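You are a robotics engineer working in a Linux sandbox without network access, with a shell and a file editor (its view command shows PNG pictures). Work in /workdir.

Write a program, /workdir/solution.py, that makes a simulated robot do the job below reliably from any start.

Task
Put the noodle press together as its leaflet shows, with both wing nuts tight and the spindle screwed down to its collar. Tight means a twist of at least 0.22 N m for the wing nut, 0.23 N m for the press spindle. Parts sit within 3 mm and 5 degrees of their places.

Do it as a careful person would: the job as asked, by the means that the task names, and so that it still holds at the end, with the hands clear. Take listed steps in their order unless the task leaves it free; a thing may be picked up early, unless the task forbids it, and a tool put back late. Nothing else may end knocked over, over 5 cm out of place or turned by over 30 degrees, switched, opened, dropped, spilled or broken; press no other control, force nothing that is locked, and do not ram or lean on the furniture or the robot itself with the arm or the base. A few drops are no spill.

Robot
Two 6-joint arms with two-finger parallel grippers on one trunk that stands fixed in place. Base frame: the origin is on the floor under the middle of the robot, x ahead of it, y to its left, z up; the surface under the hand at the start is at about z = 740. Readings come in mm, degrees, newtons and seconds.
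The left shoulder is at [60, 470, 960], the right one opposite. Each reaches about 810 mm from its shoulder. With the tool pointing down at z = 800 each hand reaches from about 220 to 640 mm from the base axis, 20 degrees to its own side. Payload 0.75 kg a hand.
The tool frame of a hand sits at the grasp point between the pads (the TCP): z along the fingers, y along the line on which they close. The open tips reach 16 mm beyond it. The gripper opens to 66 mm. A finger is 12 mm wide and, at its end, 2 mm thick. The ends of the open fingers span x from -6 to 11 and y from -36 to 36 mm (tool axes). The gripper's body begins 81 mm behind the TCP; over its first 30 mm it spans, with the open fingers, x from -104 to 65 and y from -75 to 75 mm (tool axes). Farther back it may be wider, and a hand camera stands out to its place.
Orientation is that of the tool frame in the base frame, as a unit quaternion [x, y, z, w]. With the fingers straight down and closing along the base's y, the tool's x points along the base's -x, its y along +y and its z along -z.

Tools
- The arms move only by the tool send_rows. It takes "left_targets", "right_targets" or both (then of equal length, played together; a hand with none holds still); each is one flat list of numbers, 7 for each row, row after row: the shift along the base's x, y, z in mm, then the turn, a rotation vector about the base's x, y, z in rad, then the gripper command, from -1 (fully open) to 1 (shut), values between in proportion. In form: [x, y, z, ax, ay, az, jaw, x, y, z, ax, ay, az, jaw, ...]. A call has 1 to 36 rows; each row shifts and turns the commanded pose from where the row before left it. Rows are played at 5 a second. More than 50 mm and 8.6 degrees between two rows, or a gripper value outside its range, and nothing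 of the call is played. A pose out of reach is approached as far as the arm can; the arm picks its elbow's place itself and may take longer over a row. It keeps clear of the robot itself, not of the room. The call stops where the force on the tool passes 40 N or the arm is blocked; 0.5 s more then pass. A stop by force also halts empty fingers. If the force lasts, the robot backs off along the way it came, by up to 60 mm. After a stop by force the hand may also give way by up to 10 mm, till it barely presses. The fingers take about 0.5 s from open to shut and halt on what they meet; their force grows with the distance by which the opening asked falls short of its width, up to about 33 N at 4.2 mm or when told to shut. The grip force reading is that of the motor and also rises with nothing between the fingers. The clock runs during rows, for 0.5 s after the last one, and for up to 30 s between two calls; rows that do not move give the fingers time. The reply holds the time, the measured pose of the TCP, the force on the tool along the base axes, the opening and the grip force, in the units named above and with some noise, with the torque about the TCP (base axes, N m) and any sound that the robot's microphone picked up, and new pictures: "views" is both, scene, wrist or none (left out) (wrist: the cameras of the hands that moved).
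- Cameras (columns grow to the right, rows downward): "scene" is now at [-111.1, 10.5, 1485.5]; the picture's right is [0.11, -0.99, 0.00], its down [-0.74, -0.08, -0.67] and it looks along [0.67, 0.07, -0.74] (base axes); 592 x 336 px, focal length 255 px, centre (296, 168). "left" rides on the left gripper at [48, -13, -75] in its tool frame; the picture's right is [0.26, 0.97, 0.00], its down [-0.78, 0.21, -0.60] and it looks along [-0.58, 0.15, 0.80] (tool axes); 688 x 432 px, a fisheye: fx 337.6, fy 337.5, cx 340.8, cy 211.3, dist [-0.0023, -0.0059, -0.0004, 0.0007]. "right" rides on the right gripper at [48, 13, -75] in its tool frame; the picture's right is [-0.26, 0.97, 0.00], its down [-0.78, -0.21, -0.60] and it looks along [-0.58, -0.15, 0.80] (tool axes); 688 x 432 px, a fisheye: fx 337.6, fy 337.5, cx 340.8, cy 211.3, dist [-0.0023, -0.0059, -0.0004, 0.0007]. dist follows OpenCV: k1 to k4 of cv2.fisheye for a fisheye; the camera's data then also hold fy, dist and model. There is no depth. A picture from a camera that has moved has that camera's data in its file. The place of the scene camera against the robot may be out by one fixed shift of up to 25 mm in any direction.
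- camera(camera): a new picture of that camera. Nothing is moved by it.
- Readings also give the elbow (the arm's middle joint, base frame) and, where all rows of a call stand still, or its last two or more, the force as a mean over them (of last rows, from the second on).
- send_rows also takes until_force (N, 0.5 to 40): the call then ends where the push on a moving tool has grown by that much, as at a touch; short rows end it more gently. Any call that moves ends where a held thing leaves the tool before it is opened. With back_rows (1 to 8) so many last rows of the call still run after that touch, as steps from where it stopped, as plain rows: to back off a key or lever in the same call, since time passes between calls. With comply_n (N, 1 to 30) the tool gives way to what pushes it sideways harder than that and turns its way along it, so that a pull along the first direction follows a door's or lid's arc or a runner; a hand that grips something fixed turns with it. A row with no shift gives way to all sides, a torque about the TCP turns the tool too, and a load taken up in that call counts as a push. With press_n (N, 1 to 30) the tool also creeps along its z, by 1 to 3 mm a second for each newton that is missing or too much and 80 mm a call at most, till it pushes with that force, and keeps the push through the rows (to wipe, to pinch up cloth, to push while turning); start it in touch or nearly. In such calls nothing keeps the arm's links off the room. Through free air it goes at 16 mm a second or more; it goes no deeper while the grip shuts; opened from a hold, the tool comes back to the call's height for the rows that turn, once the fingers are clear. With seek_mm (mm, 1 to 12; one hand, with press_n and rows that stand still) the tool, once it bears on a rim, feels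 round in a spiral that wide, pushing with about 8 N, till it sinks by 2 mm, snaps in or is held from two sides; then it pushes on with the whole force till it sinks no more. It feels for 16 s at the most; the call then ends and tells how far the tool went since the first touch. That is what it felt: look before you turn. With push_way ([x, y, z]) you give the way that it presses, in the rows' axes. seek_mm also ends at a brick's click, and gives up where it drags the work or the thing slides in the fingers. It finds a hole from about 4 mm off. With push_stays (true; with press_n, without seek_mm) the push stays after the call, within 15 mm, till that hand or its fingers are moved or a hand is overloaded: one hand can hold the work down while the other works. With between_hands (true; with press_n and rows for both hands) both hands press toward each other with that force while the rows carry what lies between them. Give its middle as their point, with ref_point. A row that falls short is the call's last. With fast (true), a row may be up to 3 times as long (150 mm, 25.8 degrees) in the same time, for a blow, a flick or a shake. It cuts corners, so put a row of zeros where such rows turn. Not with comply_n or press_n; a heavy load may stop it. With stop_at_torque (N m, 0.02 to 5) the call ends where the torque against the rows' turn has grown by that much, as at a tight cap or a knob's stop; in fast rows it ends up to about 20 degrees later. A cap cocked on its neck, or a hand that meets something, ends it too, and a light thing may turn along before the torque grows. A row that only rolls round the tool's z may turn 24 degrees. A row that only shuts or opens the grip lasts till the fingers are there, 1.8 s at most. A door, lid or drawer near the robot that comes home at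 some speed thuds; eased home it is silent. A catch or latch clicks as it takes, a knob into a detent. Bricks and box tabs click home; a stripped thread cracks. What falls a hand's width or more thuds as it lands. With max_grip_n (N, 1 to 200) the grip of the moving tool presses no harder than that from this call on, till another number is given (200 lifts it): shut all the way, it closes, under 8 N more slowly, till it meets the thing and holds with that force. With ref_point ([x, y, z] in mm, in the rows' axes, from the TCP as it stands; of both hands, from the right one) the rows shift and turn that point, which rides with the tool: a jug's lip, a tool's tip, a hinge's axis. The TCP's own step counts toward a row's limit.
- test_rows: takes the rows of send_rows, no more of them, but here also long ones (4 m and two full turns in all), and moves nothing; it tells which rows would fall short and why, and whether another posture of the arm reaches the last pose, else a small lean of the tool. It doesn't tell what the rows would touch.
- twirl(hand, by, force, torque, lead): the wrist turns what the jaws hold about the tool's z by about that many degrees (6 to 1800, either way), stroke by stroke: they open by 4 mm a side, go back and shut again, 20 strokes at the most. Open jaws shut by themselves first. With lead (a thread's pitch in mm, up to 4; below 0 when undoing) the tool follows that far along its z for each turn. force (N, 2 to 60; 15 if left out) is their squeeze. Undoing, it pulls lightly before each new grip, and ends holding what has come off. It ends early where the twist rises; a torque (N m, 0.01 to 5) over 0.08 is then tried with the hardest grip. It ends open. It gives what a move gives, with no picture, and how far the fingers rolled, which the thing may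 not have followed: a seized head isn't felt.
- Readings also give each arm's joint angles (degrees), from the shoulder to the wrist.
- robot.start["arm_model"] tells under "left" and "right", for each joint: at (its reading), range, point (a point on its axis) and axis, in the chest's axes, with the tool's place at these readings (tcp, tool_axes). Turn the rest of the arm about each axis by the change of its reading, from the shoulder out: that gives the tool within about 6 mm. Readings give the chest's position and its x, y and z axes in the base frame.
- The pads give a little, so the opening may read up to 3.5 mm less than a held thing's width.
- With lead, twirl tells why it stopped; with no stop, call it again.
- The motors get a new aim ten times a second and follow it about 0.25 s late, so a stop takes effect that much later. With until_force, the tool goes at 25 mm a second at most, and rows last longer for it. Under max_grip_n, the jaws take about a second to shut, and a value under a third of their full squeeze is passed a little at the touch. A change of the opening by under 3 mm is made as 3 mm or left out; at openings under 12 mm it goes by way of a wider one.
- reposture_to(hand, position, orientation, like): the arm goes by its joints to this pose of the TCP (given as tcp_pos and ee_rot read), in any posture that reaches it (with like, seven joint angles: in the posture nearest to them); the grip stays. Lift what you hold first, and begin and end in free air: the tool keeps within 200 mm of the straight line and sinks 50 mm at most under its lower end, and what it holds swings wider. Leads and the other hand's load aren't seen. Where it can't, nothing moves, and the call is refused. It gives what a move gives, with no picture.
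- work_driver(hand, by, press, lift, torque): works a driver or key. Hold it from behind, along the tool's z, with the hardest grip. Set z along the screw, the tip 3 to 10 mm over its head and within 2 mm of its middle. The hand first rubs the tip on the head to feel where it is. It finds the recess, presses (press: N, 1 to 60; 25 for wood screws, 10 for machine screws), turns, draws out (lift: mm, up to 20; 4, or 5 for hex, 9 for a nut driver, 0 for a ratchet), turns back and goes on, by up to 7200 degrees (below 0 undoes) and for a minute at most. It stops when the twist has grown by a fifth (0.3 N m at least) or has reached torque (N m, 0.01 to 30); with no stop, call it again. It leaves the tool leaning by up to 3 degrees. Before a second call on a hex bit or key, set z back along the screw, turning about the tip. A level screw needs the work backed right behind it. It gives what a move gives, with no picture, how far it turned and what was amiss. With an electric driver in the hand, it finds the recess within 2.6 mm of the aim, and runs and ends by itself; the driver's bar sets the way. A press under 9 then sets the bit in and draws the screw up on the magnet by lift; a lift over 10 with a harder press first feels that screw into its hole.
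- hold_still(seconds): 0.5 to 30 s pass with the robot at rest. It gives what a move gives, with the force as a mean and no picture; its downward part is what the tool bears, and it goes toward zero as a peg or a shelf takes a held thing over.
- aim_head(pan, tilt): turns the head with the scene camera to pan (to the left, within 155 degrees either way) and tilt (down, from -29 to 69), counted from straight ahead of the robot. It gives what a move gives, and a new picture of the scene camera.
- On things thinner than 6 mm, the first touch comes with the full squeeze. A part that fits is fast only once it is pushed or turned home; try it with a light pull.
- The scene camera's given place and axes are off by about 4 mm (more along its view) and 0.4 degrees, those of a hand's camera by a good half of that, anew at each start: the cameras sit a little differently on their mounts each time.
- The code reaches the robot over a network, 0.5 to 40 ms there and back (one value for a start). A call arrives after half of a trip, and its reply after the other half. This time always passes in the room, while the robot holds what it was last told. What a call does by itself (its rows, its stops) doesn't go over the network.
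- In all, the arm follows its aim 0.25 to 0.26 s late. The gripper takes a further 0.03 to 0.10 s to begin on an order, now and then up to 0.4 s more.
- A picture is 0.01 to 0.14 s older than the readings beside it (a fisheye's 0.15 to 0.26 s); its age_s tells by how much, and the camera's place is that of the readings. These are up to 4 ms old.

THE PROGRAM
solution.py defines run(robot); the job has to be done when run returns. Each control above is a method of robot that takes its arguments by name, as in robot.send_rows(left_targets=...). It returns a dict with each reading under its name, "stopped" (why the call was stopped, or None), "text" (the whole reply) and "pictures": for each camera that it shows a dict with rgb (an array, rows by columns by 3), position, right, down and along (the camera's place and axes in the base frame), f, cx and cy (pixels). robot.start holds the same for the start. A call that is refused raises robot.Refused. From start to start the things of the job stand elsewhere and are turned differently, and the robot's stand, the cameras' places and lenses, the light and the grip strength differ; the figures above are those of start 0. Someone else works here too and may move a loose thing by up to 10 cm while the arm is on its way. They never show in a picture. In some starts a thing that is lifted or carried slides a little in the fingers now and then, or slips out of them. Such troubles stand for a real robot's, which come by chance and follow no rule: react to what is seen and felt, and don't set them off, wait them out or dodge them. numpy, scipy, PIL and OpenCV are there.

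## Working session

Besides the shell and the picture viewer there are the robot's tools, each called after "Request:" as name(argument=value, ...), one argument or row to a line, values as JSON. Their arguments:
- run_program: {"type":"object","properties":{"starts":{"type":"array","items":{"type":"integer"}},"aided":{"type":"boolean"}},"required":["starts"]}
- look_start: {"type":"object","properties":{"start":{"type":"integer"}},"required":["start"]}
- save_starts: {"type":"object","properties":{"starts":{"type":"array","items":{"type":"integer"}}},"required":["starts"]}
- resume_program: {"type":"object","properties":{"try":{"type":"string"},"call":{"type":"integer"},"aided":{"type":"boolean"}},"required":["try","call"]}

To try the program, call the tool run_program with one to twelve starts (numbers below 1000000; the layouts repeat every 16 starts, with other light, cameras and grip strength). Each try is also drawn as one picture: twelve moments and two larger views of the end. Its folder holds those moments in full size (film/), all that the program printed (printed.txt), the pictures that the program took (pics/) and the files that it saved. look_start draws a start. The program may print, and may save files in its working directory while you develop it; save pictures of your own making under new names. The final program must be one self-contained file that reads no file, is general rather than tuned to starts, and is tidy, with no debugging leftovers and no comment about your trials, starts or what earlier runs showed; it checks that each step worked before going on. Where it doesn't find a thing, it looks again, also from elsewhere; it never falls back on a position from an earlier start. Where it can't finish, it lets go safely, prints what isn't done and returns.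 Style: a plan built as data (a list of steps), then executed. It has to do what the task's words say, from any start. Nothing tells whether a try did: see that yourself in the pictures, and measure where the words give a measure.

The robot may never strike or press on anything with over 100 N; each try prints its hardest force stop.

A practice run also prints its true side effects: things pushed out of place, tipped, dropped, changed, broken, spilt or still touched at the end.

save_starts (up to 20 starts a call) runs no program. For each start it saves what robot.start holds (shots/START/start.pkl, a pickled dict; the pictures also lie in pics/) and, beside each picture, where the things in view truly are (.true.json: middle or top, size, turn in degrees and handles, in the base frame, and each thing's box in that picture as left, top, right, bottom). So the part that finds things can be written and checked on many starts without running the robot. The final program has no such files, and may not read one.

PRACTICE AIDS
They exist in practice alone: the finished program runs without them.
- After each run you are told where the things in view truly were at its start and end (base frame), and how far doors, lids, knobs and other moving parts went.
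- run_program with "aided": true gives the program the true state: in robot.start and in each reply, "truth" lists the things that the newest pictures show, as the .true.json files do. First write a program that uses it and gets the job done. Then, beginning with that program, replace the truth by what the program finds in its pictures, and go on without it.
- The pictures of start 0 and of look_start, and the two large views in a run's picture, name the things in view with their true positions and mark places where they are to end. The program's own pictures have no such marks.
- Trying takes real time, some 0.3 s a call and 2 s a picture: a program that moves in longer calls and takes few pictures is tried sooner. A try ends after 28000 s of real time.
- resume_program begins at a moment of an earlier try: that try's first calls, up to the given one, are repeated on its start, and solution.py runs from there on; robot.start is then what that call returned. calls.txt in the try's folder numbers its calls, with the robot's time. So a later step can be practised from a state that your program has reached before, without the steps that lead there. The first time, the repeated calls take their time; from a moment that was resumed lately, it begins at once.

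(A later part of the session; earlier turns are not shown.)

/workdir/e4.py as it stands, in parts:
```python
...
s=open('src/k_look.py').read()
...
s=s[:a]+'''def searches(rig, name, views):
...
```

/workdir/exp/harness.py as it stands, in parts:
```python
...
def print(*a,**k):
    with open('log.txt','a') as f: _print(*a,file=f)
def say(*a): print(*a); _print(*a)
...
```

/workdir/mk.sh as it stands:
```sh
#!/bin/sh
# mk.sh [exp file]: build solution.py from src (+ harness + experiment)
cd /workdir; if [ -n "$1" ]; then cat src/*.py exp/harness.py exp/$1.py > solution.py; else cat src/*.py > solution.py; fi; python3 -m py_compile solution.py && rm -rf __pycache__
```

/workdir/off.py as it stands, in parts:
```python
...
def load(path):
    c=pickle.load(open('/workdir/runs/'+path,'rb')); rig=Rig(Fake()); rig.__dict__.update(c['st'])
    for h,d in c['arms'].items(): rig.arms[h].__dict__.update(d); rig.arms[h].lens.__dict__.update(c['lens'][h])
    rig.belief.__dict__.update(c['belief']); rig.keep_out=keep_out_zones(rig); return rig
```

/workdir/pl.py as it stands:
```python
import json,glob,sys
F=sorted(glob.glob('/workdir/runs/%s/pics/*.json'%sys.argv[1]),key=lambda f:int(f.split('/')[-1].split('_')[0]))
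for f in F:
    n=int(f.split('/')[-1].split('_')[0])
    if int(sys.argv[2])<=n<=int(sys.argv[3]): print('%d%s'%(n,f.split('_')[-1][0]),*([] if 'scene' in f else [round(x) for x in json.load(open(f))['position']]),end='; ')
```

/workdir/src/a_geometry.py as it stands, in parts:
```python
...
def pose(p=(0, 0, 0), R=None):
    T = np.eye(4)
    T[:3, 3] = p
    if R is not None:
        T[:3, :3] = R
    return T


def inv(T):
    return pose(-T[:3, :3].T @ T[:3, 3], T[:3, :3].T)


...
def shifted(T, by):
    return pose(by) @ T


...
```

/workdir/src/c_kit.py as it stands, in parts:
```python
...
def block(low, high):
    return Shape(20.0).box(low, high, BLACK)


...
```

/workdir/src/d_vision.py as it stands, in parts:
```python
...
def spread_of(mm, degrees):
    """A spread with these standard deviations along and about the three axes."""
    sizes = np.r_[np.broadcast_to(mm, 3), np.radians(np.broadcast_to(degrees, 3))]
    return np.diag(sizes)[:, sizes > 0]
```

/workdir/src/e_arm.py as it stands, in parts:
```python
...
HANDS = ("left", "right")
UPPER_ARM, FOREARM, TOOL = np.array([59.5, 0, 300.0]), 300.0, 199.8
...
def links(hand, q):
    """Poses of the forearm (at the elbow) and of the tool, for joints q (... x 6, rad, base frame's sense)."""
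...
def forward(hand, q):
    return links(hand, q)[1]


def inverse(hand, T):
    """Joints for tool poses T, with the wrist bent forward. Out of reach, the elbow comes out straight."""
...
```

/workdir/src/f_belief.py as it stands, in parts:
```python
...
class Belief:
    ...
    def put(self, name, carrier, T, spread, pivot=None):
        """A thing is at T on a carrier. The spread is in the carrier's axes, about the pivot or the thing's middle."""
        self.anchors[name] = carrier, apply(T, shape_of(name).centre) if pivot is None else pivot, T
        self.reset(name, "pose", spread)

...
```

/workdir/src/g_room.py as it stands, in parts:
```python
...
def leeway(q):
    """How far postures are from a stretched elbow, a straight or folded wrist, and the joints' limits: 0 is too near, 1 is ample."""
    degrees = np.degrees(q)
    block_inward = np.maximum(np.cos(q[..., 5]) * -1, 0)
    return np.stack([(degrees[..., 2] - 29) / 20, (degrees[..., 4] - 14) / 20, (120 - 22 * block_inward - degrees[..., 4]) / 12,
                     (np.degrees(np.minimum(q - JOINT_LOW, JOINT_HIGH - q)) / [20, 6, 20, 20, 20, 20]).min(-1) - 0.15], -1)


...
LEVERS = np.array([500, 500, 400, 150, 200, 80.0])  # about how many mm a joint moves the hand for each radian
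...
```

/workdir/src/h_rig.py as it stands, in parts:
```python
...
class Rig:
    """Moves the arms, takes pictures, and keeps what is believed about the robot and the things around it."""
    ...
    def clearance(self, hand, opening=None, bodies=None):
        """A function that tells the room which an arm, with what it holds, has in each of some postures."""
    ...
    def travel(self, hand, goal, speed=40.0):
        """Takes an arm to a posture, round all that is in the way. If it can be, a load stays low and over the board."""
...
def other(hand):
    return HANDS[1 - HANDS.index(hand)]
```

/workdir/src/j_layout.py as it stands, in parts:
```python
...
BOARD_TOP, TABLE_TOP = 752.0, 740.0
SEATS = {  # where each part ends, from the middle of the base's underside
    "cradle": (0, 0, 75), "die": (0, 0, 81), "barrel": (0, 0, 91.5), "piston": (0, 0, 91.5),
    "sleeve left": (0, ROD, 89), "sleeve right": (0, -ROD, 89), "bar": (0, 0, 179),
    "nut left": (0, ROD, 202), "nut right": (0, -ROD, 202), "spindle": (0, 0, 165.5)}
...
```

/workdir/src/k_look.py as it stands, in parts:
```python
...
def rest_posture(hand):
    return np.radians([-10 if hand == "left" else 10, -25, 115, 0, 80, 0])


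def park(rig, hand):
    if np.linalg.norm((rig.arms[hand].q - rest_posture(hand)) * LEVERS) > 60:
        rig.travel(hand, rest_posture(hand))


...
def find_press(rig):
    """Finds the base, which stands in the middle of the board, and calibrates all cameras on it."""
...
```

```bash
cd /workdir && cat src/e_arm.py src/g_room.py src/j_layout.py; sed -n 160,175p runs/050_start87/log.txt | cut -c1-300
```

```text
# ---------------------------------------------------------------- kinematics
HANDS = ("left", "right")
UPPER_ARM, FOREARM, TOOL = np.array([59.5, 0, 300.0]), 300.0, 199.8
JOINT_LOW = np.radians([-175, -104, 2, -175, -105, -175])
JOINT_HIGH = np.radians([175, 70, 178, 175, 126, 175])


def shoulder(hand):
    return np.array([60, 470 if hand == "left" else -470, 960.0])


def turns(axis, angles):
    """Rotation matrices about a base axis (1 for y, 2 for z)."""
    i, j = (axis + 1) % 3, (axis + 2) % 3
    R = np.zeros(np.shape(angles) + (3, 3))
    R[..., axis, axis] = 1
    R[..., i, i] = R[..., j, j] = np.cos(angles)
    R[..., j, i] = np.sin(angles)
    R[..., i, j] = -R[..., j, i]
    return R


def links(hand, q):
    """Poses of the forearm (at the elbow) and of the tool, for joints q (... x 6, rad, base frame's sense)."""
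    q = np.asarray(q)
    upper = turns(2, q[..., 0]) @ turns(1, q[..., 1])
    fore = upper @ turns(1, q[..., 2]) @ turns(2, q[..., 3])
    forearm, tool = np.zeros((2,) + q.shape[:-1] + (4, 4))
    forearm[..., :3, :3], forearm[..., :3, 3] = fore, shoulder(hand) + upper @ UPPER_ARM
    tool[..., :3, :3] = fore @ turns(1, q[..., 4]) @ turns(2, q[..., 5])
    tool[..., :3, 3] = forearm[..., :3, 3] + FOREARM * fore[..., 2] + TOOL * tool[..., :3, 2]
    forearm[..., 3, 3] = tool[..., 3, 3] = 1
    return forearm, tool


def forward(hand, q):
    return links(hand, q)[1]


def inverse(hand, T):
    """Joints for tool poses T, with the wrist bent forward. Out of reach, the elbow comes out straight."""
    w = T[..., :3, 3] - TOOL * T[..., :3, 2] - shoulder(hand)
    out, up = np.hypot(w[..., 0], w[..., 1]), w[..., 2]
    length, crank = np.linalg.norm(UPPER_ARM), np.arctan2(UPPER_ARM[0], UPPER_ARM[2])
    bend = np.arccos(np.clip((out ** 2 + up ** 2 - length ** 2 - FOREARM ** 2) / (2 * length * FOREARM), -1, 1))
    q0 = np.arctan2(w[..., 1], w[..., 0])
    q1 = np.arctan2(out, up) - np.arctan2(FOREARM * np.sin(bend), length + FOREARM * np.cos(bend)) - crank
    q2 = bend + crank
    R = np.swapaxes(turns(2, q0) @ turns(1, q1 + q2), -1, -2) @ T[..., :3, :3]
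    return np.stack([q0, q1, q2, np.arctan2(R[..., 1, 2], R[..., 0, 2]), np.arccos(np.clip(R[..., 2, 2], -1, 1)),
                     np.arctan2(R[..., 2, 1], -R[..., 2, 0])], -1)


def difference(A, B):
    """The shift and turn, in base axes, from pose B to pose A."""
    return np.r_[A[:3, 3] - B[:3, 3], rotvec(A[:3, :3] @ B[:3, :3].T)]


def jacobian(hand, q):
    moved = forward(hand, q + 1e-4 * np.eye(6))
    here = forward(hand, q)
    return np.array([difference(T, here) for T in moved]).T / 1e-4


def read_joints(hand, reply):
    """The joint readings, made finer by the reading of the tool's pose."""
    q = np.radians(np.array(reply[hand + "_joint angles"])[[0, 1, 3, 4, 5, 6]])
    q *= [1, 1, 1, 1, 1, 1] if hand == "right" else [-1, 1, 1, -1, 1, -1]
    read = pose(reply[hand + "_tcp_pos"], Rotation.from_quat(reply[hand + "_ee_rot"]).as_matrix())
    weight = np.r_[[1 / 0.1] * 3, [1 / 0.0007] * 3]
    J = weight[:, None] * jacobian(hand, q)
    return q + np.linalg.solve(J.T @ J + np.eye(6) / 0.0005 ** 2, J.T @ (weight * difference(read, forward(hand, q))))


# ---------------------------------------------------------------- collisions
ROOMY = 15.0  # clearances are only told up to this


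class Cloud:
    """Points on a moving thing, each with the margin that it should keep, sorted into small groups."""

    def __init__(self, points, margins):
        groups = [np.c_[points, np.broadcast_to(margins, len(points))]]
        while len(groups[0]) > 24:
            groups = [half for g in groups for half in np.array_split(g[np.argsort(g[:, np.ptp(g[:, :3], axis=0).argmax()])], 2)]
        self.groups = np.array([np.resize(g, (len(groups[0]), 4)) for g in groups])
        self.centres = self.groups[..., :3].mean(1)
        self.radii = (np.linalg.norm(self.groups[..., :3] - self.centres[:, None], axis=2) + self.groups[..., 3]).max(1)
        self.centre = self.centres.mean(0)
        self.radius = (np.linalg.norm(self.centres - self.centre, axis=1) + self.radii).max()

    def clearance(self, poses, bodies):
        """For each of many poses, the least room left between the points and the (shape, pose) bodies."""
        if len(poses) > 2000:
            return np.concatenate([self.clearance(half, bodies) for half in np.array_split(poses, 2)])
        least = np.full(len(poses), ROOMY)
        middles = poses[:, :3, :3] @ self.centre + poses[:, :3, 3]
        for shape, T in bodies:
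            near = np.flatnonzero((shape.distance(apply(inv(T), middles)) < self.radius + ROOMY) & (least > -ROOMY))
            if not len(near):
                continue
            local = inv(T) @ poses[near]
            turn, shift = np.swapaxes(local[:, :3, :3], 1, 2), local[:, None, :3, 3]
            bound = shape.distance((self.centres @ turn + shift).reshape(-1, 3)).reshape(len(near), -1) - self.radii
            m, k = np.nonzero(bound < least[near, None])
            if len(m):
                points = self.groups[k, :, :3] @ turn[m] + shift[m]
                gaps = shape.distance(points.reshape(-1, 3)).reshape(len(m), -1) - self.groups[k, :, 3]
                np.minimum.at(least, near[m], gaps.min(1))
        return least


def finger_cloud(shape):
    fine, coarse = shape.surface(3.0), shape.surface(6.0)
    points = np.vstack([fine[fine[:, 2] > -12], coarse[coarse[:, 2] <= -12]])
    return Cloud(points, 1.0 + 0.05 * (16 - points[:, 2]))


FINGER_CLOUDS = {side: finger_cloud(shape) for side, shape in FINGERS.items()}
PALM_CLOUD = Cloud(PALM.surface(6.0), 2.0)
FOREARM_CLOUD = Cloud(np.linspace(0, FOREARM, 16)[:, None] * Z, 45.0)
PART_CLOUDS = {kind: Cloud(shape.surface(7.0), 2.0) for kind, shape in KIT.items() if kind not in ("board", "base", "stand", "rack")}


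def hand_bodies(tool, opening):
    return [(PALM, tool)] + [(FINGERS[side], tool @ pose(side * opening / 2 * Y)) for side in (1, -1)]


def hand_clearance(forearms, tools, opening, bodies):
    """The room that the fingers have, and the room that the rest of the arm has."""
    apart = np.zeros_like(tools)
    apart[:, :3, 3] = tools[:, :3, 1] * np.reshape(opening, (-1, 1)) / 2
    gaps = [FINGER_CLOUDS[side].clearance(tools + side * apart, bodies) for side in (1, -1)]
    return np.array([np.minimum(*gaps), np.minimum(PALM_CLOUD.clearance(tools, bodies), FOREARM_CLOUD.clearance(forearms, bodies))])


def leeway(q):
    """How far postures are from a stretched elbow, a straight or folded wrist, and the joints' limits: 0 is too near, 1 is ample."""
    degrees = np.degrees(q)
    block_inward = np.maximum(np.cos(q[..., 5]) * -1, 0)
    return np.stack([(degrees[..., 2] - 29) / 20, (degrees[..., 4] - 14) / 20, (120 - 22 * block_inward - degrees[..., 4]) / 12,
                     (np.degrees(np.minimum(q - JOINT_LOW, JOINT_HIGH - q)) / [20, 6, 20, 20, 20, 20]).min(-1) - 0.15], -1)


def strain(q):
    """How awkward postures are: 0 at ease, infinite where they mustn't be used."""
    room = leeway(q)
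    return np.where(room.min(-1) < 0, np.inf, np.sum(np.maximum(1 - room, 0) ** 2, -1))


LEVERS = np.array([500, 500, 400, 150, 200, 80.0])  # about how many mm a joint moves the hand for each radian


def stretch(a, b, step=10.0):
    """Postures on the straight way from a to b in joint space."""
    return np.linspace(a, b, 2 + int(np.linalg.norm((b - a) * LEVERS) / step))


def find_way(start, goal, free):
    """Postures to pass on the way from start to goal, or None. free(postures) tells which are allowed."""
    if free(stretch(start, goal)).all():
        return [start, goal]
    random = np.random.default_rng(0)
    trees = [[(start, None)], [(goal, None)]]

    def grow(tree, target):
        k = np.argmin(np.linalg.norm((np.array([node[0] for node in tree]) - target) * LEVERS, axis=1))
        way = stretch(tree[k][0], target)
        ok = free(way)
        last = len(way) - 1 if ok.all() else np.argmin(ok) - 2
        if last > 0:
            tree.append((way[last], k))
        return tree[-1][0] if last > 0 else None, ok.all()

    def branch(tree):
        way, k = [], len(tree) - 1
        while k is not None:
            way.append(tree[k][0])
            k = tree[k][1]
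        return way

    for turn in range(400):
        raised = np.radians([0, -12, 0, 0, 0, 0])
        target = start + random.random() * (goal - start) + raised + random.normal(size=6) * (60 + turn) / LEVERS
        reached, _ = grow(trees[turn % 2], target)
        if reached is not None and grow(trees[1 - turn % 2], reached)[1]:
            way = branch(trees[0])[::-1] + branch(trees[1])[1:]
            short = [way[0]]
            while len(way) > 1:
                k = next(k for k in range(len(way) - 1, 0, -1) if k == 1 or free(stretch(way[0], way[k])).all())
                way = way[k:]
                short.append(way[0])
            return short
    return None


# ---------------------------------------------------------------- the bench
BOARD_TOP, TABLE_TOP = 752.0, 740.0
SEATS = {  # where each part ends, from the middle of the base's underside
    "cradle": (0, 0, 75), "die": (0, 0, 81), "barrel": (0, 0, 91.5), "piston": (0, 0, 91.5),
    "sleeve left": (0, ROD, 89), "sleeve right": (0, -ROD, 89), "bar": (0, 0, 179),
    "nut left": (0, ROD, 202), "nut right": (0, -ROD, 202), "spindle": (0, 0, 165.5)}
ON_STAND = {"sleeve left": (0, 58, 10), "sleeve right": (0, 8, 10), "spindle": (0, -50, 10)}
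BENCH = (  # what loose parts lie on: a thing, the corners of a level patch in its frame, and that patch's height over the board
    ("board", (-210, -560), (220, 540), -12), ("board", (-170, -370), (170, 370), 0),
    ("stand", (-35, -75), (35, 75), 10), ("base", (-60, -105), (60, 105), 18.4))
STOREYS = (("cradle", (-31, -88), (31, 88), 89), ("bar", (-16, -88), (16, 88), 195))  # where on the press a slipped part may land
OVERLOOKS = (  # two sets of points on the board, over which the hands see all of the bench
    ((0, 400, 0), (0, 210, 0), (-90, 20, 0), (-20, -330, 0), (70, -110, 0)),
    ((70, 430, 0), (-110, 330, 0), (90, 110, 0), (-120, -170, 0), (50, -400, 0)))


def seat_of(rig, name):
    return rig.where("base") @ pose(SEATS[name])


def floors_of(rig, name, near=None, reach=80):
    """Where a part is looked for: levels, each with a function that gives the exact height at some points, or nan beyond its bounds."""

    def heights(patches, points):
        found = np.full(len(points), np.nan)
        for frame, low, high, height in patches:
            local = apply(frame, points)[:, :2]
            found[np.all((local > low) & (local < high), 1)] = BOARD_TOP + height
        return found if near is None else np.where(np.linalg.norm((points - near)[:, :2], axis=1) < reach, found, np.nan)

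    levels = {0: [patch for patch in BENCH if patch[0] in rig.belief.anchors]}
    if name in rig.last_seen:
        levels.update({patch[-1]: [patch] for patch in STOREYS if is_fitted(rig, patch[0])})
    return [(BOARD_TOP + level, partial(heights, [(inv(rig.where(thing)), *rest) for thing, *rest in patches]))
            for level, patches in levels.items()]


def is_fitted(rig, name):
    return name in rig.belief.anchors and rig.belief.carrier(name) == "base"


def keep_out_zones(rig):
    """The table, the robot's own deck and arm mounts, the leaflet behind all of the kit, and what lies left of the board."""
    board = rig.where("board")
    far = max(185, *(apply(inv(board) @ T, shape.corners)[:, 0].max() for shape, T in rig.bodies()))
    leaflet = Shape().hull(np.array([(far + x, y, z) for y in (-300, 340) for x, z in ((0, -12), (215, -12), (65, 260), (215, 260))]), WHITE)
    heap = Shape().drum(95, -12, 135, RED, (167, 530))
    zones = [(block((-300, -1200, 640), (1200, 1200, TABLE_TOP)), np.eye(4)), (block((-300, -620, 640), (180, 620, 840)), np.eye(4)),
             (leaflet, board), (heap, board)]
    return zones + [(block((-75, -75, -130), (75, 75, 50)), pose(shoulder(hand))) for hand in HANDS]
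 #207 look left | base 0.60/276 z0.9 | cradle 0.15/49 z3.1 NO at[452 -66 932] t2 err[ 0.5  0.2 -2.3] y-88 t21
 #209 send_rows STOPPED None ["right hand out of reach, approached as far as the arm can: row 4 (row 4: the arm would meet the robot's body; short by 20.0 mm and 1.0 degrees)"]
 #210 send_rows STOPPED None ["right hand out of reach, approached as far as the arm can: row 1 (row 1: the arm would meet the robot's body; short by 32.0 mm and 1.0 degrees)"]
 #211 send_rows STOPPED None ["right hand out of reach, approached as far as the arm can: row 1 (row 1: the arm would meet the robot's body; short by 32.0 mm and 1.0 degrees)"]
    settle 79.6|-42 278.9|-107 415.5|-164 415.5|-164 415.5|-164
 #212 look left | base 0.60/278 z1.0 | cradle 0.15/17 z0.6 NO at[ 235 -324  814] t10 err[ 1.  -1.4 -2.2] y-96 t26
 #213 send_rows STOPPED None ["right hand out of reach, approached as far as the arm can: row 1 (row 1: the arm would meet the robot's body; short by 32.0 mm and 1.0 degrees)"]
 #214 send_rows STOPPED None ["right hand out of reach, approached as far as the arm can: row 1 (row 1: the arm would meet the robot's body; short by 31.0 mm and 1.0 degrees)"]
 #215 send_rows STOPPED None ["right hand out of reach, approached as far as the arm can: row 1 (row 1: the arm would meet the robot's body; short by 32.0 mm and 1.0 degrees)"]
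 #216 send_rows STOPPED None ["right hand out of reach, approached as far as the arm can: row 1 (row 1: the arm would meet the robot's body; short by 32.0 mm and 1.0 degrees)"]
    settle 415.6|-164 415.6|-164 415.6|-164 415.6|-164 415.6|-164
 #217 look left | base 0.59/273 z0.4 | cradle 0.15/17 z0.5 NO at[ 235 -324  814] t10 err[ 1.  -1.5 -2.2] y-96 t26
    line_up [-271.  -316.3  -20.1] [-5.  -8.3 -4.3] doubt 1.46 
 #221 send_rows STOPPED None ["right hand out of reach, approached as far as the arm can: row 5 (row 5: the arm would meet the robot's body; short by 4.0 mm and 0.0 degrees)"]
 #222 look left | base 0.60/276 z0.4 | cradle 0.18/21 z0.8 NO at[ 232 -320  813] t10 err[ 1.1 -1.1 -2.3] y-95 t26
    enter True feel=False off [-273.9 -312.1  -21.2] [-5.7 -7.9 -3.3] 
```

```bash
cd /workdir && python3 - <<'E'
import json,glob
def pics(run):
    F=sorted(glob.glob('/workdir/runs/%s/pics/*.json'%run),key=lambda f:int(f.split('/')[-1].split('_')[0]))
    return F
f=[f for f in pics('061_start1043') if '/477_' in f][0]
print(json.load(open(f)))
E
sed -n 395,470p runs/061_start1043/calls.txt | tr '\n' ';'
```

```text
{'position': [138.7, 60.3, 1049.8], 'right': [-0.028, -0.6813, -0.7316], 'down': [-0.4489, 0.6624, -0.5997], 'along': [0.8932, 0.3116, -0.3244], 'f': 337.6, 'cx': 340.8, 'cy': 211.3, 'fy': 337.5, 'dist': [-0.0023, -0.0059, -0.0004, 0.0007], 'model': 'fisheye', 'age_s': 0.213}
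395 1274.6 s send_rows;396 1275.3 s send_rows;397 1277.5 s send_rows;398 1279.6 s send_rows;399 1280.9 s send_rows;400 1281.9 s send_rows;401 1283.8 s send_rows;402 1287.5 s send_rows;403 1288.3 s send_rows;404 1291.4 s send_rows;405 1292.2 s send_rows;406 1299.2 s send_rows;407 1300.0 s send_rows;408 1301.8 s send_rows;409 1302.6 s send_rows;410 1305.2 s send_rows;411 1307.2 s send_rows;412 1309.1 s send_rows;413 1311.1 s send_rows;414 1313.0 s send_rows;415 1315.0 s send_rows;416 1317.1 s send_rows;417 1318.2 s send_rows;418 1320.0 s send_rows;419 1326.0 s send_rows;420 1331.9 s send_rows;421 1332.7 s send_rows;422 1338.0 s send_rows;423 1338.7 s send_rows;424 1350.3 s send_rows;425 1358.0 s send_rows;426 1365.5 s send_rows;427 1366.3 s send_rows;428 1368.5 s send_rows;429 1369.3 s send_rows;430 1371.9 s send_rows;431 1374.4 s send_rows;432 1377.0 s send_rows;433 1377.7 s send_rows;434 1379.7 s send_rows;435 1380.5 s send_rows;436 1382.5 s send_rows;437 1390.4 s send_rows;438 1391.5 s send_rows;439 1397.6 s send_rows;440 1403.3 s send_rows;441 1408.9 s send_rows;442 1414.1 s send_rows;443 1414.8 s send_rows;444 1416.7 s send_rows;445 1418.9 s send_rows;446 1420.0 s send_rows;447 1421.0 s send_rows;448 1422.9 s send_rows;449 1426.6 s send_rows;450 1430.3 s send_rows;451 1431.0 s send_rows;452 1434.7 s send_rows;453 1438.6 s send_rows;454 1439.3 s send_rows;455 1442.6 s send_rows;456 1443.3 s send_rows;457 1451.9 s send_rows;458 1452.6 s send_rows;459 1454.3 s send_rows;460 1455.1 s send_rows;461 1457.8 s send_rows;462 1459.7 s send_rows;463 1461.6 s send_rows;464 1463.6 s send_rows;465 1465.5 s send_rows;466 1467.5 s send_rows;467 1469.6 s send_rows;468 1470.7 s send_rows;469 1472.5 s send_rows;470 1478.9 s send_rows;
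```

View /workdir/runs/061_start1043/film.png

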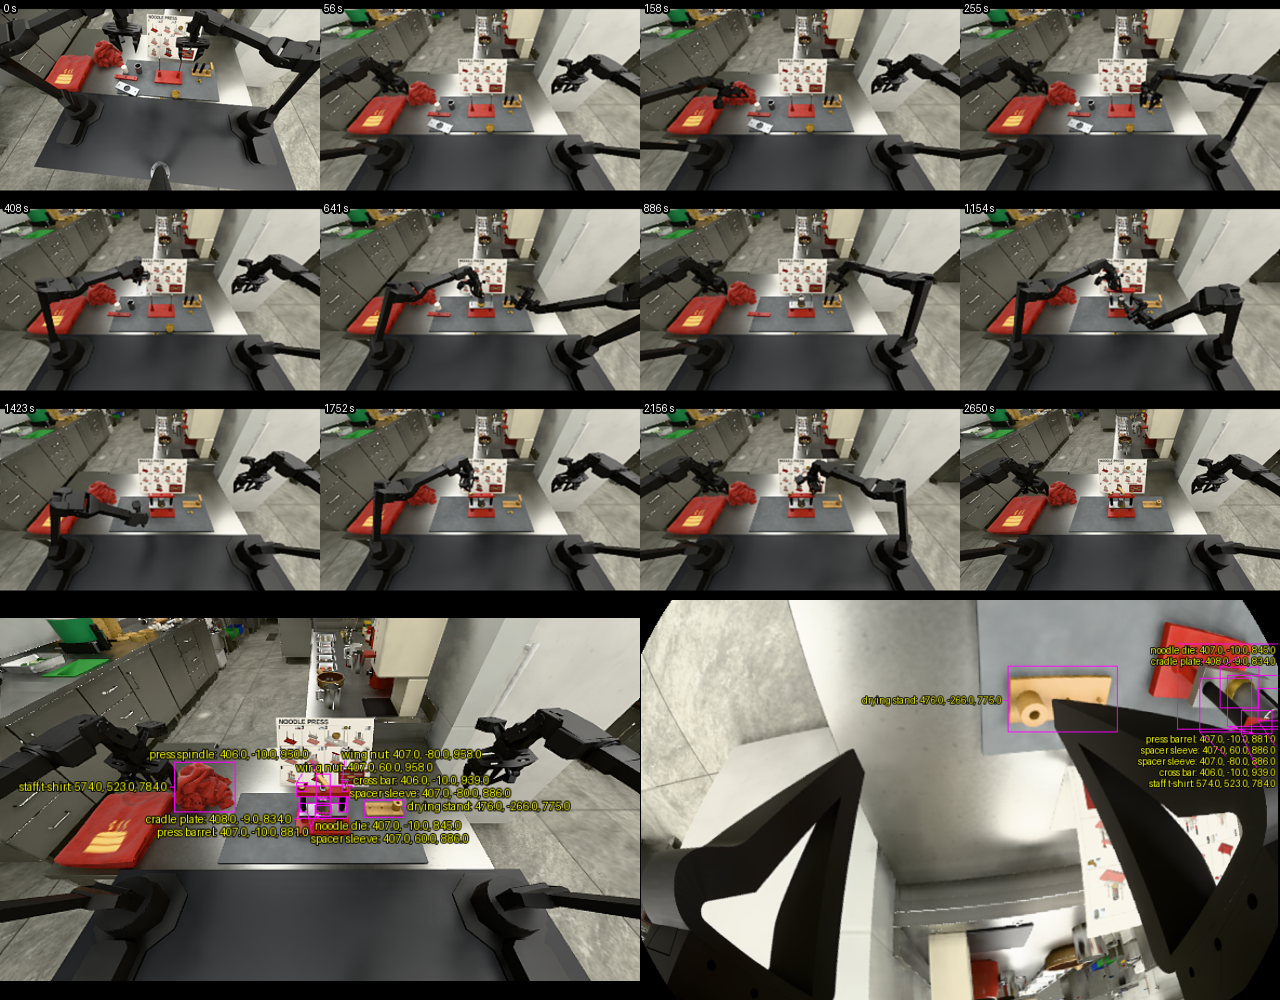

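```bash
cd /workdir && python3 pl.py 057_start1036 425 560; echo; sed -n 380,462p runs/057_start1036/calls.txt | awk '{printf "%s:%.1f ", $1, $2-p; p=$2}'; echo; sed -n 425,450p runs/061_start1043/calls.txt | awk '{printf "%s:%.1f ", $1, $2-p; p=$2}'
```

```text
430r 213 60 1032; 433r 253 -136 893; 435r 336 -131 907; 438r 351 -106 903; 440r 352 -106 875; 453r 314 82 963; 455l 474 166 1023; 459l 529 55 1049; 464l 529 55 1049; 466l 529 55 1049; 469r 310 85 954; 472l 502 144 1011; 474l 503 140 1012; 476l 503 140 1011; 481l 503 140 1011; 483l 503 140 1011; 486r 312 86 957; 488l 505 141 1013; 490l 505 140 1014; 492l 504 141 1012; 497l 504 141 1012; 499l 503 141 1012; 507r 185 -10 1048; 510l 380 196 1016; 514l 392 17 1113; 
380:1164.6 381:0.8 382:5.3 383:4.5 384:0.8 385:4.3 386:0.8 387:5.2 388:0.8 389:1.7 390:0.7 391:2.7 392:2.0 393:1.9 394:2.0 395:1.9 396:2.0 397:2.1 398:1.2 399:1.7 400:6.2 401:5.9 402:5.5 403:0.8 404:6.7 405:0.7 406:9.0 407:7.4 408:0.7 409:2.7 410:2.5 411:2.6 412:2.6 413:0.8 414:2.2 415:0.8 416:2.0 417:1.0 418:0.7 419:7.9 420:6.8 421:0.7 422:2.0 423:0.8 424:2.0 425:0.7 426:2.6 427:2.6 428:2.5 429:2.6 430:0.7 431:2.3 432:0.7 433:2.1 434:1.0 435:0.7 436:1.8 437:0.8 438:1.9 439:0.7 440:2.0 441:0.8 442:2.6 443:2.5 444:2.6 445:0.7 446:4.7 447:0.8 448:1.5 449:0.9 450:2.0 451:6.9 452:6.2 453:6.3 454:4.3 455:0.7 456:4.1 457:6.1 458:0.7 459:6.3 460:5.6 461:0.8 462:0.7 
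425:1358.0 426:7.5 427:0.8 428:2.2 429:0.8 430:2.6 431:2.5 432:2.6 433:0.7 434:2.0 435:0.8 436:2.0 437:7.9 438:1.1 439:6.1 440:5.7 441:5.6 442:5.2 443:0.7 444:1.9 445:2.2 446:1.1 447:1.0 448:1.9 449:3.7 450:3.7 
```

```bash
cd /workdir && cat > exp/stop1.py <<'E'
import json,glob
def main(robot):
    rig=Rig(robot); find_press(rig)
    def Q(run,n,hand):
        p=json.load(open('/workdir/runs/%s/pics/%03d_%s.json'%(run,n,hand)))
        C=pose(p['position'],Rotation.from_matrix(np.array([p['right'],p['down'],p['along']]).T).as_matrix())
        return inverse(hand,C@inv(rig.arms[hand].mounts[0]))
    def go_(hand,q,tag):
        try: rig.travel(hand,q); say(tag,hand,'ok',np.degrees(q).round())
        except Setback as e: say(tag,hand,e,np.degrees(q).round(),np.degrees(rig.arms[hand].q).round(),rig.reply['stopped'],[l for l in rig.reply['text'].split('\n') if 'reach' in l])
    for run,l,rs in (('061_start1043',470,(472,477)),('057_start1036',407,(409,413,416))):
        for h in HANDS: go_(h,rest_posture(h),'park')
        q=Q(run,l,'left'); q=inverse('left',shifted(forward('left',q),25*Z)); go_('left',q,l)
        for r in rs: go_('right',Q(run,r,'right'),r)
        for k in range(2): go_('right',rest_posture('right'),'park')
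        go_('left',rest_posture('left'),'park')
    go_('right',Q('057_start1036',430,'right'),430); go_('right',rest_posture('right'),'park')
E
./mk.sh stop1
```

```text
(no output)
```

Request:
run_program(
  starts=[3],
  aided=true,
)

```text
start 3: the program ran to its end; ended at 158 s after 37 calls; force stops 0; side effects: none; picture: runs/062_start3/film.png
truly, at the start (base frame, mm): cradle plate middle [276.0, 287.0, 759.0], turned -110.0 degrees; noodle die middle [256.0, -68.0, 764.0], turned 1.0 degrees; press barrel middle [443.0, 227.0, 789.0], turned -15.0 degrees; piston middle [438.0, 337.0, 781.0], turned 103.0 degrees; spacer sleeve middle [477.0, -207.0, 807.0], turned -90.0 degrees; spacer sleeve middle [477.0, -257.0, 807.0], turned -90.0 degrees; cross bar middle [375.0, 318.0, 760.0], turned 86.0 degrees; wing nut middle [221.0, 31.0, 748.0], turned -109.0 degrees; wing nut middle [394.0, -243.0, 761.0], turned -118.0 degrees; press spindle middle [477.0, -315.0, 803.0], turned 0.0 degrees; press base middle [407.0, -10.0, 857.0], turned -90.0 degrees; noodle press board middle [407.0, -10.0, 746.0], turned -90.0 degrees; drying stand middle [477.0, -265.0, 775.0], turned -90.0 degrees; noodle press leaflet middle [722.0, -21.0, 873.0], turned -91.0 degrees
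truly, at the end (base frame, mm): cradle plate middle [276.0, 287.0, 759.0], turned -110.0 degrees; noodle die middle [256.0, -68.0, 764.0], turned 1.0 degrees; press barrel middle [443.0, 227.0, 789.0], turned -15.0 degrees; piston middle [438.0, 337.0, 781.0], turned 103.0 degrees; spacer sleeve middle [477.0, -207.0, 807.0], turned -90.0 degrees; spacer sleeve middle [477.0, -257.0, 807.0], turned -90.0 degrees; cross bar middle [375.0, 318.0, 760.0], turned 86.0 degrees; wing nut middle [221.0, 31.0, 748.0], turned -109.0 degrees; wing nut middle [394.0, -243.0, 761.0], turned -118.0 degrees; press spindle middle [477.0, -315.0, 803.0], turned 0.0 degrees; drying stand middle [477.0, -265.0, 775.0], turned -90.0 degrees; staff t-shirt middle [574.0, 522.0, 784.0], its own corners (two of the hem, then the upper outer ends) [[480.0, 514.0, 744.0], [585.0, 541.0, 742.0], [494.0, 393.0, 752.0], [504.0, 582.0, 741.0]], the middle of its top edge [685.0, 490.0, 745.0], 12% lying open
park left ok [-10. -25. 115.   0.  80.   0.]
park right ok [ 10. -25. 115.   0.  80.   0.]
470 left ok [-66.  32.  63.  50.  86.  85.]
472 right ok [ 41.   6. 114.  52.  46. -42.]
477 right ok [ 93.  60.  40. -94. 103. -48.]
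park right ok [ 10. -25. 115.   0.  80.   0.]
park right ok [ 10. -25. 115.   0.  80.   0.]
park left ok [-10. -25. 115.   0.  80.   0.]
park left ok [-10. -25. 115.   0.  80.   0.]
park right ok [ 10. -25. 115.   0.  80.   0.]
407 left ok [ -50.   39.   40.  -12.   84. -139.]
409 right ok [  67.   26.  128. -152.   74.  -13.]
413 right ok [ 30.  36.  63.  35.  93. -62.]
416 right ok [  80.   30.  108. -109.   72.  -97.]
park right ok [ 10. -25. 115.   0.  80.   0.]
park right ok [ 10. -25. 115.   0.  80.   0.]
park left ok [-10. -25. 115.   0.  80.   0.]
430 right ok [  83.   27.   93.  -84.   57. -142.]
park right ok [ 10. -25. 115.   0.  80.   0.]
real 125 s, cpu 7, calls 37, 184 MB
```

```bash
cd /workdir && cat > exp/stop1.py <<'E'
import json,glob
def main(robot):
    rig=Rig(robot); find_press(rig)
    for n in ('cradle','die','barrel','sleeve left','sleeve right','bar'): rig.belief.put(n,'base',pose(SEATS[n]),spread_of(1,1))
    def Q(run,n,hand):
        p=json.load(open('/workdir/runs/%s/pics/%03d_%s.json'%(run,n,hand)))
        C=pose(p['position'],Rotation.from_matrix(np.array([p['right'],p['down'],p['along']]).T).as_matrix())
        return inverse(hand,C@inv(rig.arms[hand].mounts[0]))
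    def go_(hand,q,tag):
        c=rig.reply['clock']
        try: rig.travel(hand,q); say(tag,hand,'ok %.1f'%(rig.reply['clock']-c))
        except Setback as e: say(tag,hand,e,np.degrees(q).round(),np.degrees(rig.arms[hand].q).round(),rig.reply['stopped'],[l for l in rig.reply['text'].split('\n') if 'reach' in l])
    for run,l,rs in (('061_start1043',470,(472,477)),('057_start1036',407,(416,))):
      for dz in (0,-15):
        q=Q(run,l,'left'); q=inverse('left',shifted(forward('left',q),dz*Z)); go_('left',q,l)
        for r in rs: go_('right',Q(run,r,'right'),r)
        go_('right',rest_posture('right'),'park'); park(rig,'right')
E
./mk.sh stop1
```

```text
(no output)
```

Request:
run_program(
  starts=[1043,1036],
  aided=true,
)

```text
start 1043: the program ran to its end; ended at 183 s after 34 calls; force stops 0; side effects: none; picture: runs/063_start1043/film.png
truly, at the start (base frame, mm): cradle plate middle [276.0, 287.0, 759.0], turned -110.0 degrees; noodle die middle [256.0, -68.0, 764.0], turned 1.0 degrees; press barrel middle [443.0, 227.0, 789.0], turned -14.0 degrees; piston middle [438.0, 337.0, 781.0], turned 103.0 degrees; spacer sleeve middle [477.0, -207.0, 807.0], turned -90.0 degrees; spacer sleeve middle [477.0, -257.0, 807.0], turned -90.0 degrees; cross bar middle [375.0, 318.0, 760.0], turned 86.0 degrees; wing nut middle [221.0, 31.0, 748.0], turned -109.0 degrees; wing nut middle [394.0, -243.0, 761.0], turned -118.0 degrees; press spindle middle [477.0, -315.0, 803.0], turned 0.0 degrees; press base middle [407.0, -10.0, 857.0], turned -90.0 degrees; noodle press board middle [407.0, -10.0, 746.0], turned -90.0 degrees; drying stand middle [477.0, -265.0, 775.0], turned -90.0 degrees; noodle press leaflet middle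 [722.0, -20.0, 873.0], turned -91.0 degrees
truly, at the end (base frame, mm): cradle plate middle [276.0, 287.0, 759.0], turned -110.0 degrees; noodle die middle [256.0, -68.0, 764.0], turned 1.0 degrees; press barrel middle [443.0, 227.0, 789.0], turned -14.0 degrees; piston middle [438.0, 337.0, 781.0], turned 103.0 degrees; spacer sleeve middle [477.0, -207.0, 807.0], turned -90.0 degrees; spacer sleeve middle [477.0, -257.0, 807.0], turned -90.0 degrees; cross bar middle [375.0, 318.0, 760.0], turned 86.0 degrees; wing nut middle [221.0, 31.0, 748.0], turned -109.0 degrees; wing nut middle [394.0, -243.0, 761.0], turned -118.0 degrees; press spindle middle [477.0, -315.0, 803.0], turned 0.0 degrees; press base middle [407.0, -10.0, 857.0], turned -90.0 degrees; noodle press board middle [407.0, -10.0, 746.0], turned -90.0 degrees; noodle press leaflet middle [722.0, -20.0, 873.0], turned -91.0 degrees; drying stand middle [477.0, -265.0, 775.0], turned -90.0 degrees
470 left ok 6.6
472 right ok 3.2
477 right ok 24.2
park right ok 17.6
470 left ok 0.9
472 right ok 4.0
477 right ok 29.6
park right ok 15.5
407 left ok 11.1
416 right ok 11.3
park right ok 12.2
407 left ok 0.9
416 right ok 11.6
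park right ok 15.7
real 150 s, cpu 16, calls 34, 182 MB

start 1036: the program ran to its end; ended at 165 s after 33 calls; force stops 0; side effects: none; picture: runs/063_start1036/film.png
truly, at the start (base frame, mm): cradle plate middle [292.0, 240.0, 759.0], turned -90.0 degrees; noodle die middle [539.0, 111.0, 764.0], turned -5.0 degrees; press barrel middle [452.0, 218.0, 789.0], turned 53.0 degrees; piston middle [437.0, 424.0, 760.0], turned -4.0 degrees; spacer sleeve middle [477.0, -207.0, 807.0], turned -90.0 degrees; spacer sleeve middle [477.0, -257.0, 807.0], turned -90.0 degrees; cross bar middle [477.0, 291.0, 760.0], turned -1.0 degrees; wing nut middle [364.0, -188.0, 761.0], turned -166.0 degrees; wing nut middle [314.0, -94.0, 761.0], turned -64.0 degrees; press spindle middle [477.0, -315.0, 803.0], turned 0.0 degrees; press base middle [407.0, -10.0, 857.0], turned -90.0 degrees; noodle press board middle [407.0, -10.0, 746.0], turned -90.0 degrees; drying stand middle [477.0, -265.0, 775.0], turned -90.0 degrees; noodle press leaflet middle [732.0, -23.0, 873.0], turned -87.0 degrees
truly, at the end (base frame, mm): cradle plate middle [292.0, 240.0, 759.0], turned -90.0 degrees; noodle die middle [539.0, 111.0, 764.0], turned -5.0 degrees; press barrel middle [452.0, 218.0, 789.0], turned 53.0 degrees; piston middle [437.0, 424.0, 760.0], turned -4.0 degrees; spacer sleeve middle [477.0, -207.0, 807.0], turned -90.0 degrees; spacer sleeve middle [477.0, -257.0, 807.0], turned -90.0 degrees; cross bar middle [477.0, 291.0, 760.0], turned -1.0 degrees; wing nut middle [364.0, -188.0, 761.0], turned -166.0 degrees; wing nut middle [314.0, -94.0, 761.0], turned -64.0 degrees; press spindle middle [477.0, -315.0, 803.0], turned 0.0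 degrees; press base middle [407.0, -10.0, 857.0], turned -90.0 degrees; noodle press board middle [407.0, -10.0, 746.0], turned -90.0 degrees; noodle press leaflet middle [732.0, -23.0, 873.0], turned -87.0 degrees; drying stand middle [477.0, -265.0, 775.0], turned -90.0 degrees
470 left ok 6.6
472 right ok 3.2
477 right ok 22.9
park right ok 13.3
470 left ok 1.0
472 right ok 3.9
477 right ok 21.6
park right ok 15.6
407 left ok 12.8
416 right ok 10.8
park right ok 10.2
407 left ok 1.1
416 right ok 11.9
park right ok 10.2
real 136 s, cpu 16, calls 33, 183 MB
```

```bash
cd /workdir && cat > exp/stop1.py <<'E'
import json,glob
def main(robot):
    rig=Rig(robot); find_press(rig)
    rig.keep_out.append((block((180, -600, 640), (1200, 600, BOARD_TOP + 130)), np.eye(4)))
    for n in ('cradle','die','barrel','sleeve left','sleeve right','bar'): rig.belief.put(n,'base',pose(SEATS[n]),spread_of(1,1))
    rnd=np.random.default_rng(int(abs(robot.start['left_tcp_pos'][0])*10)); stops=[]
    def go_(hand,q):
        for k in range(1):
            try: rig.travel(hand,q,48); return True
            except Blocked: return False
            except Setback as e:
                a=rig.arms[hand]; f,t=links(hand,a.q); stops.append((hand,a.q,rig.arms[other(hand)].q,rig.reply['text']))
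                say(hand,np.degrees(a.q).round(),'tcp',t[:3,3].round(),'wrist',(t[:3,3]-TOOL*t[:3,2]).round(),rig.reply['stopped'],[l.split('(')[-1] for l in rig.reply['text'].split('\n') if 'reach' in l])
    for hand,s in (('right',1),('left',-1)):
        m=np.array([s,1,1,s,1,s]); n=0
        for h in HANDS:
            for _ in range(3):
                if go_(h,rest_posture(h)): break
        go_(other(hand),np.radians([-66,32,63,50,86,85])*m)
        a,b=np.radians([93,60,40,-94,103,-48])*m,rest_posture(hand); t0=time.time()
        while time.time()-t0<240:
            q=a+rnd.random()*(b-a)+np.radians([0,-12,0,0,0,0])+rnd.normal(size=6)*rnd.uniform(60,260)/LEVERS
            if leeway(q).min()>0 and rig.clearance(hand)(q[None])[0]>14:
                n+=1; before=rig.arms[hand].aim
                if go_(hand,q) is None: go_(hand,before)
        say(hand,n,'moves')
        for _ in range(3):
            if go_(hand,b): break
    pickle.dump(stops,open('stops.pkl','wb'))
E
./mk.sh stop1
```

```text
(no output)
```

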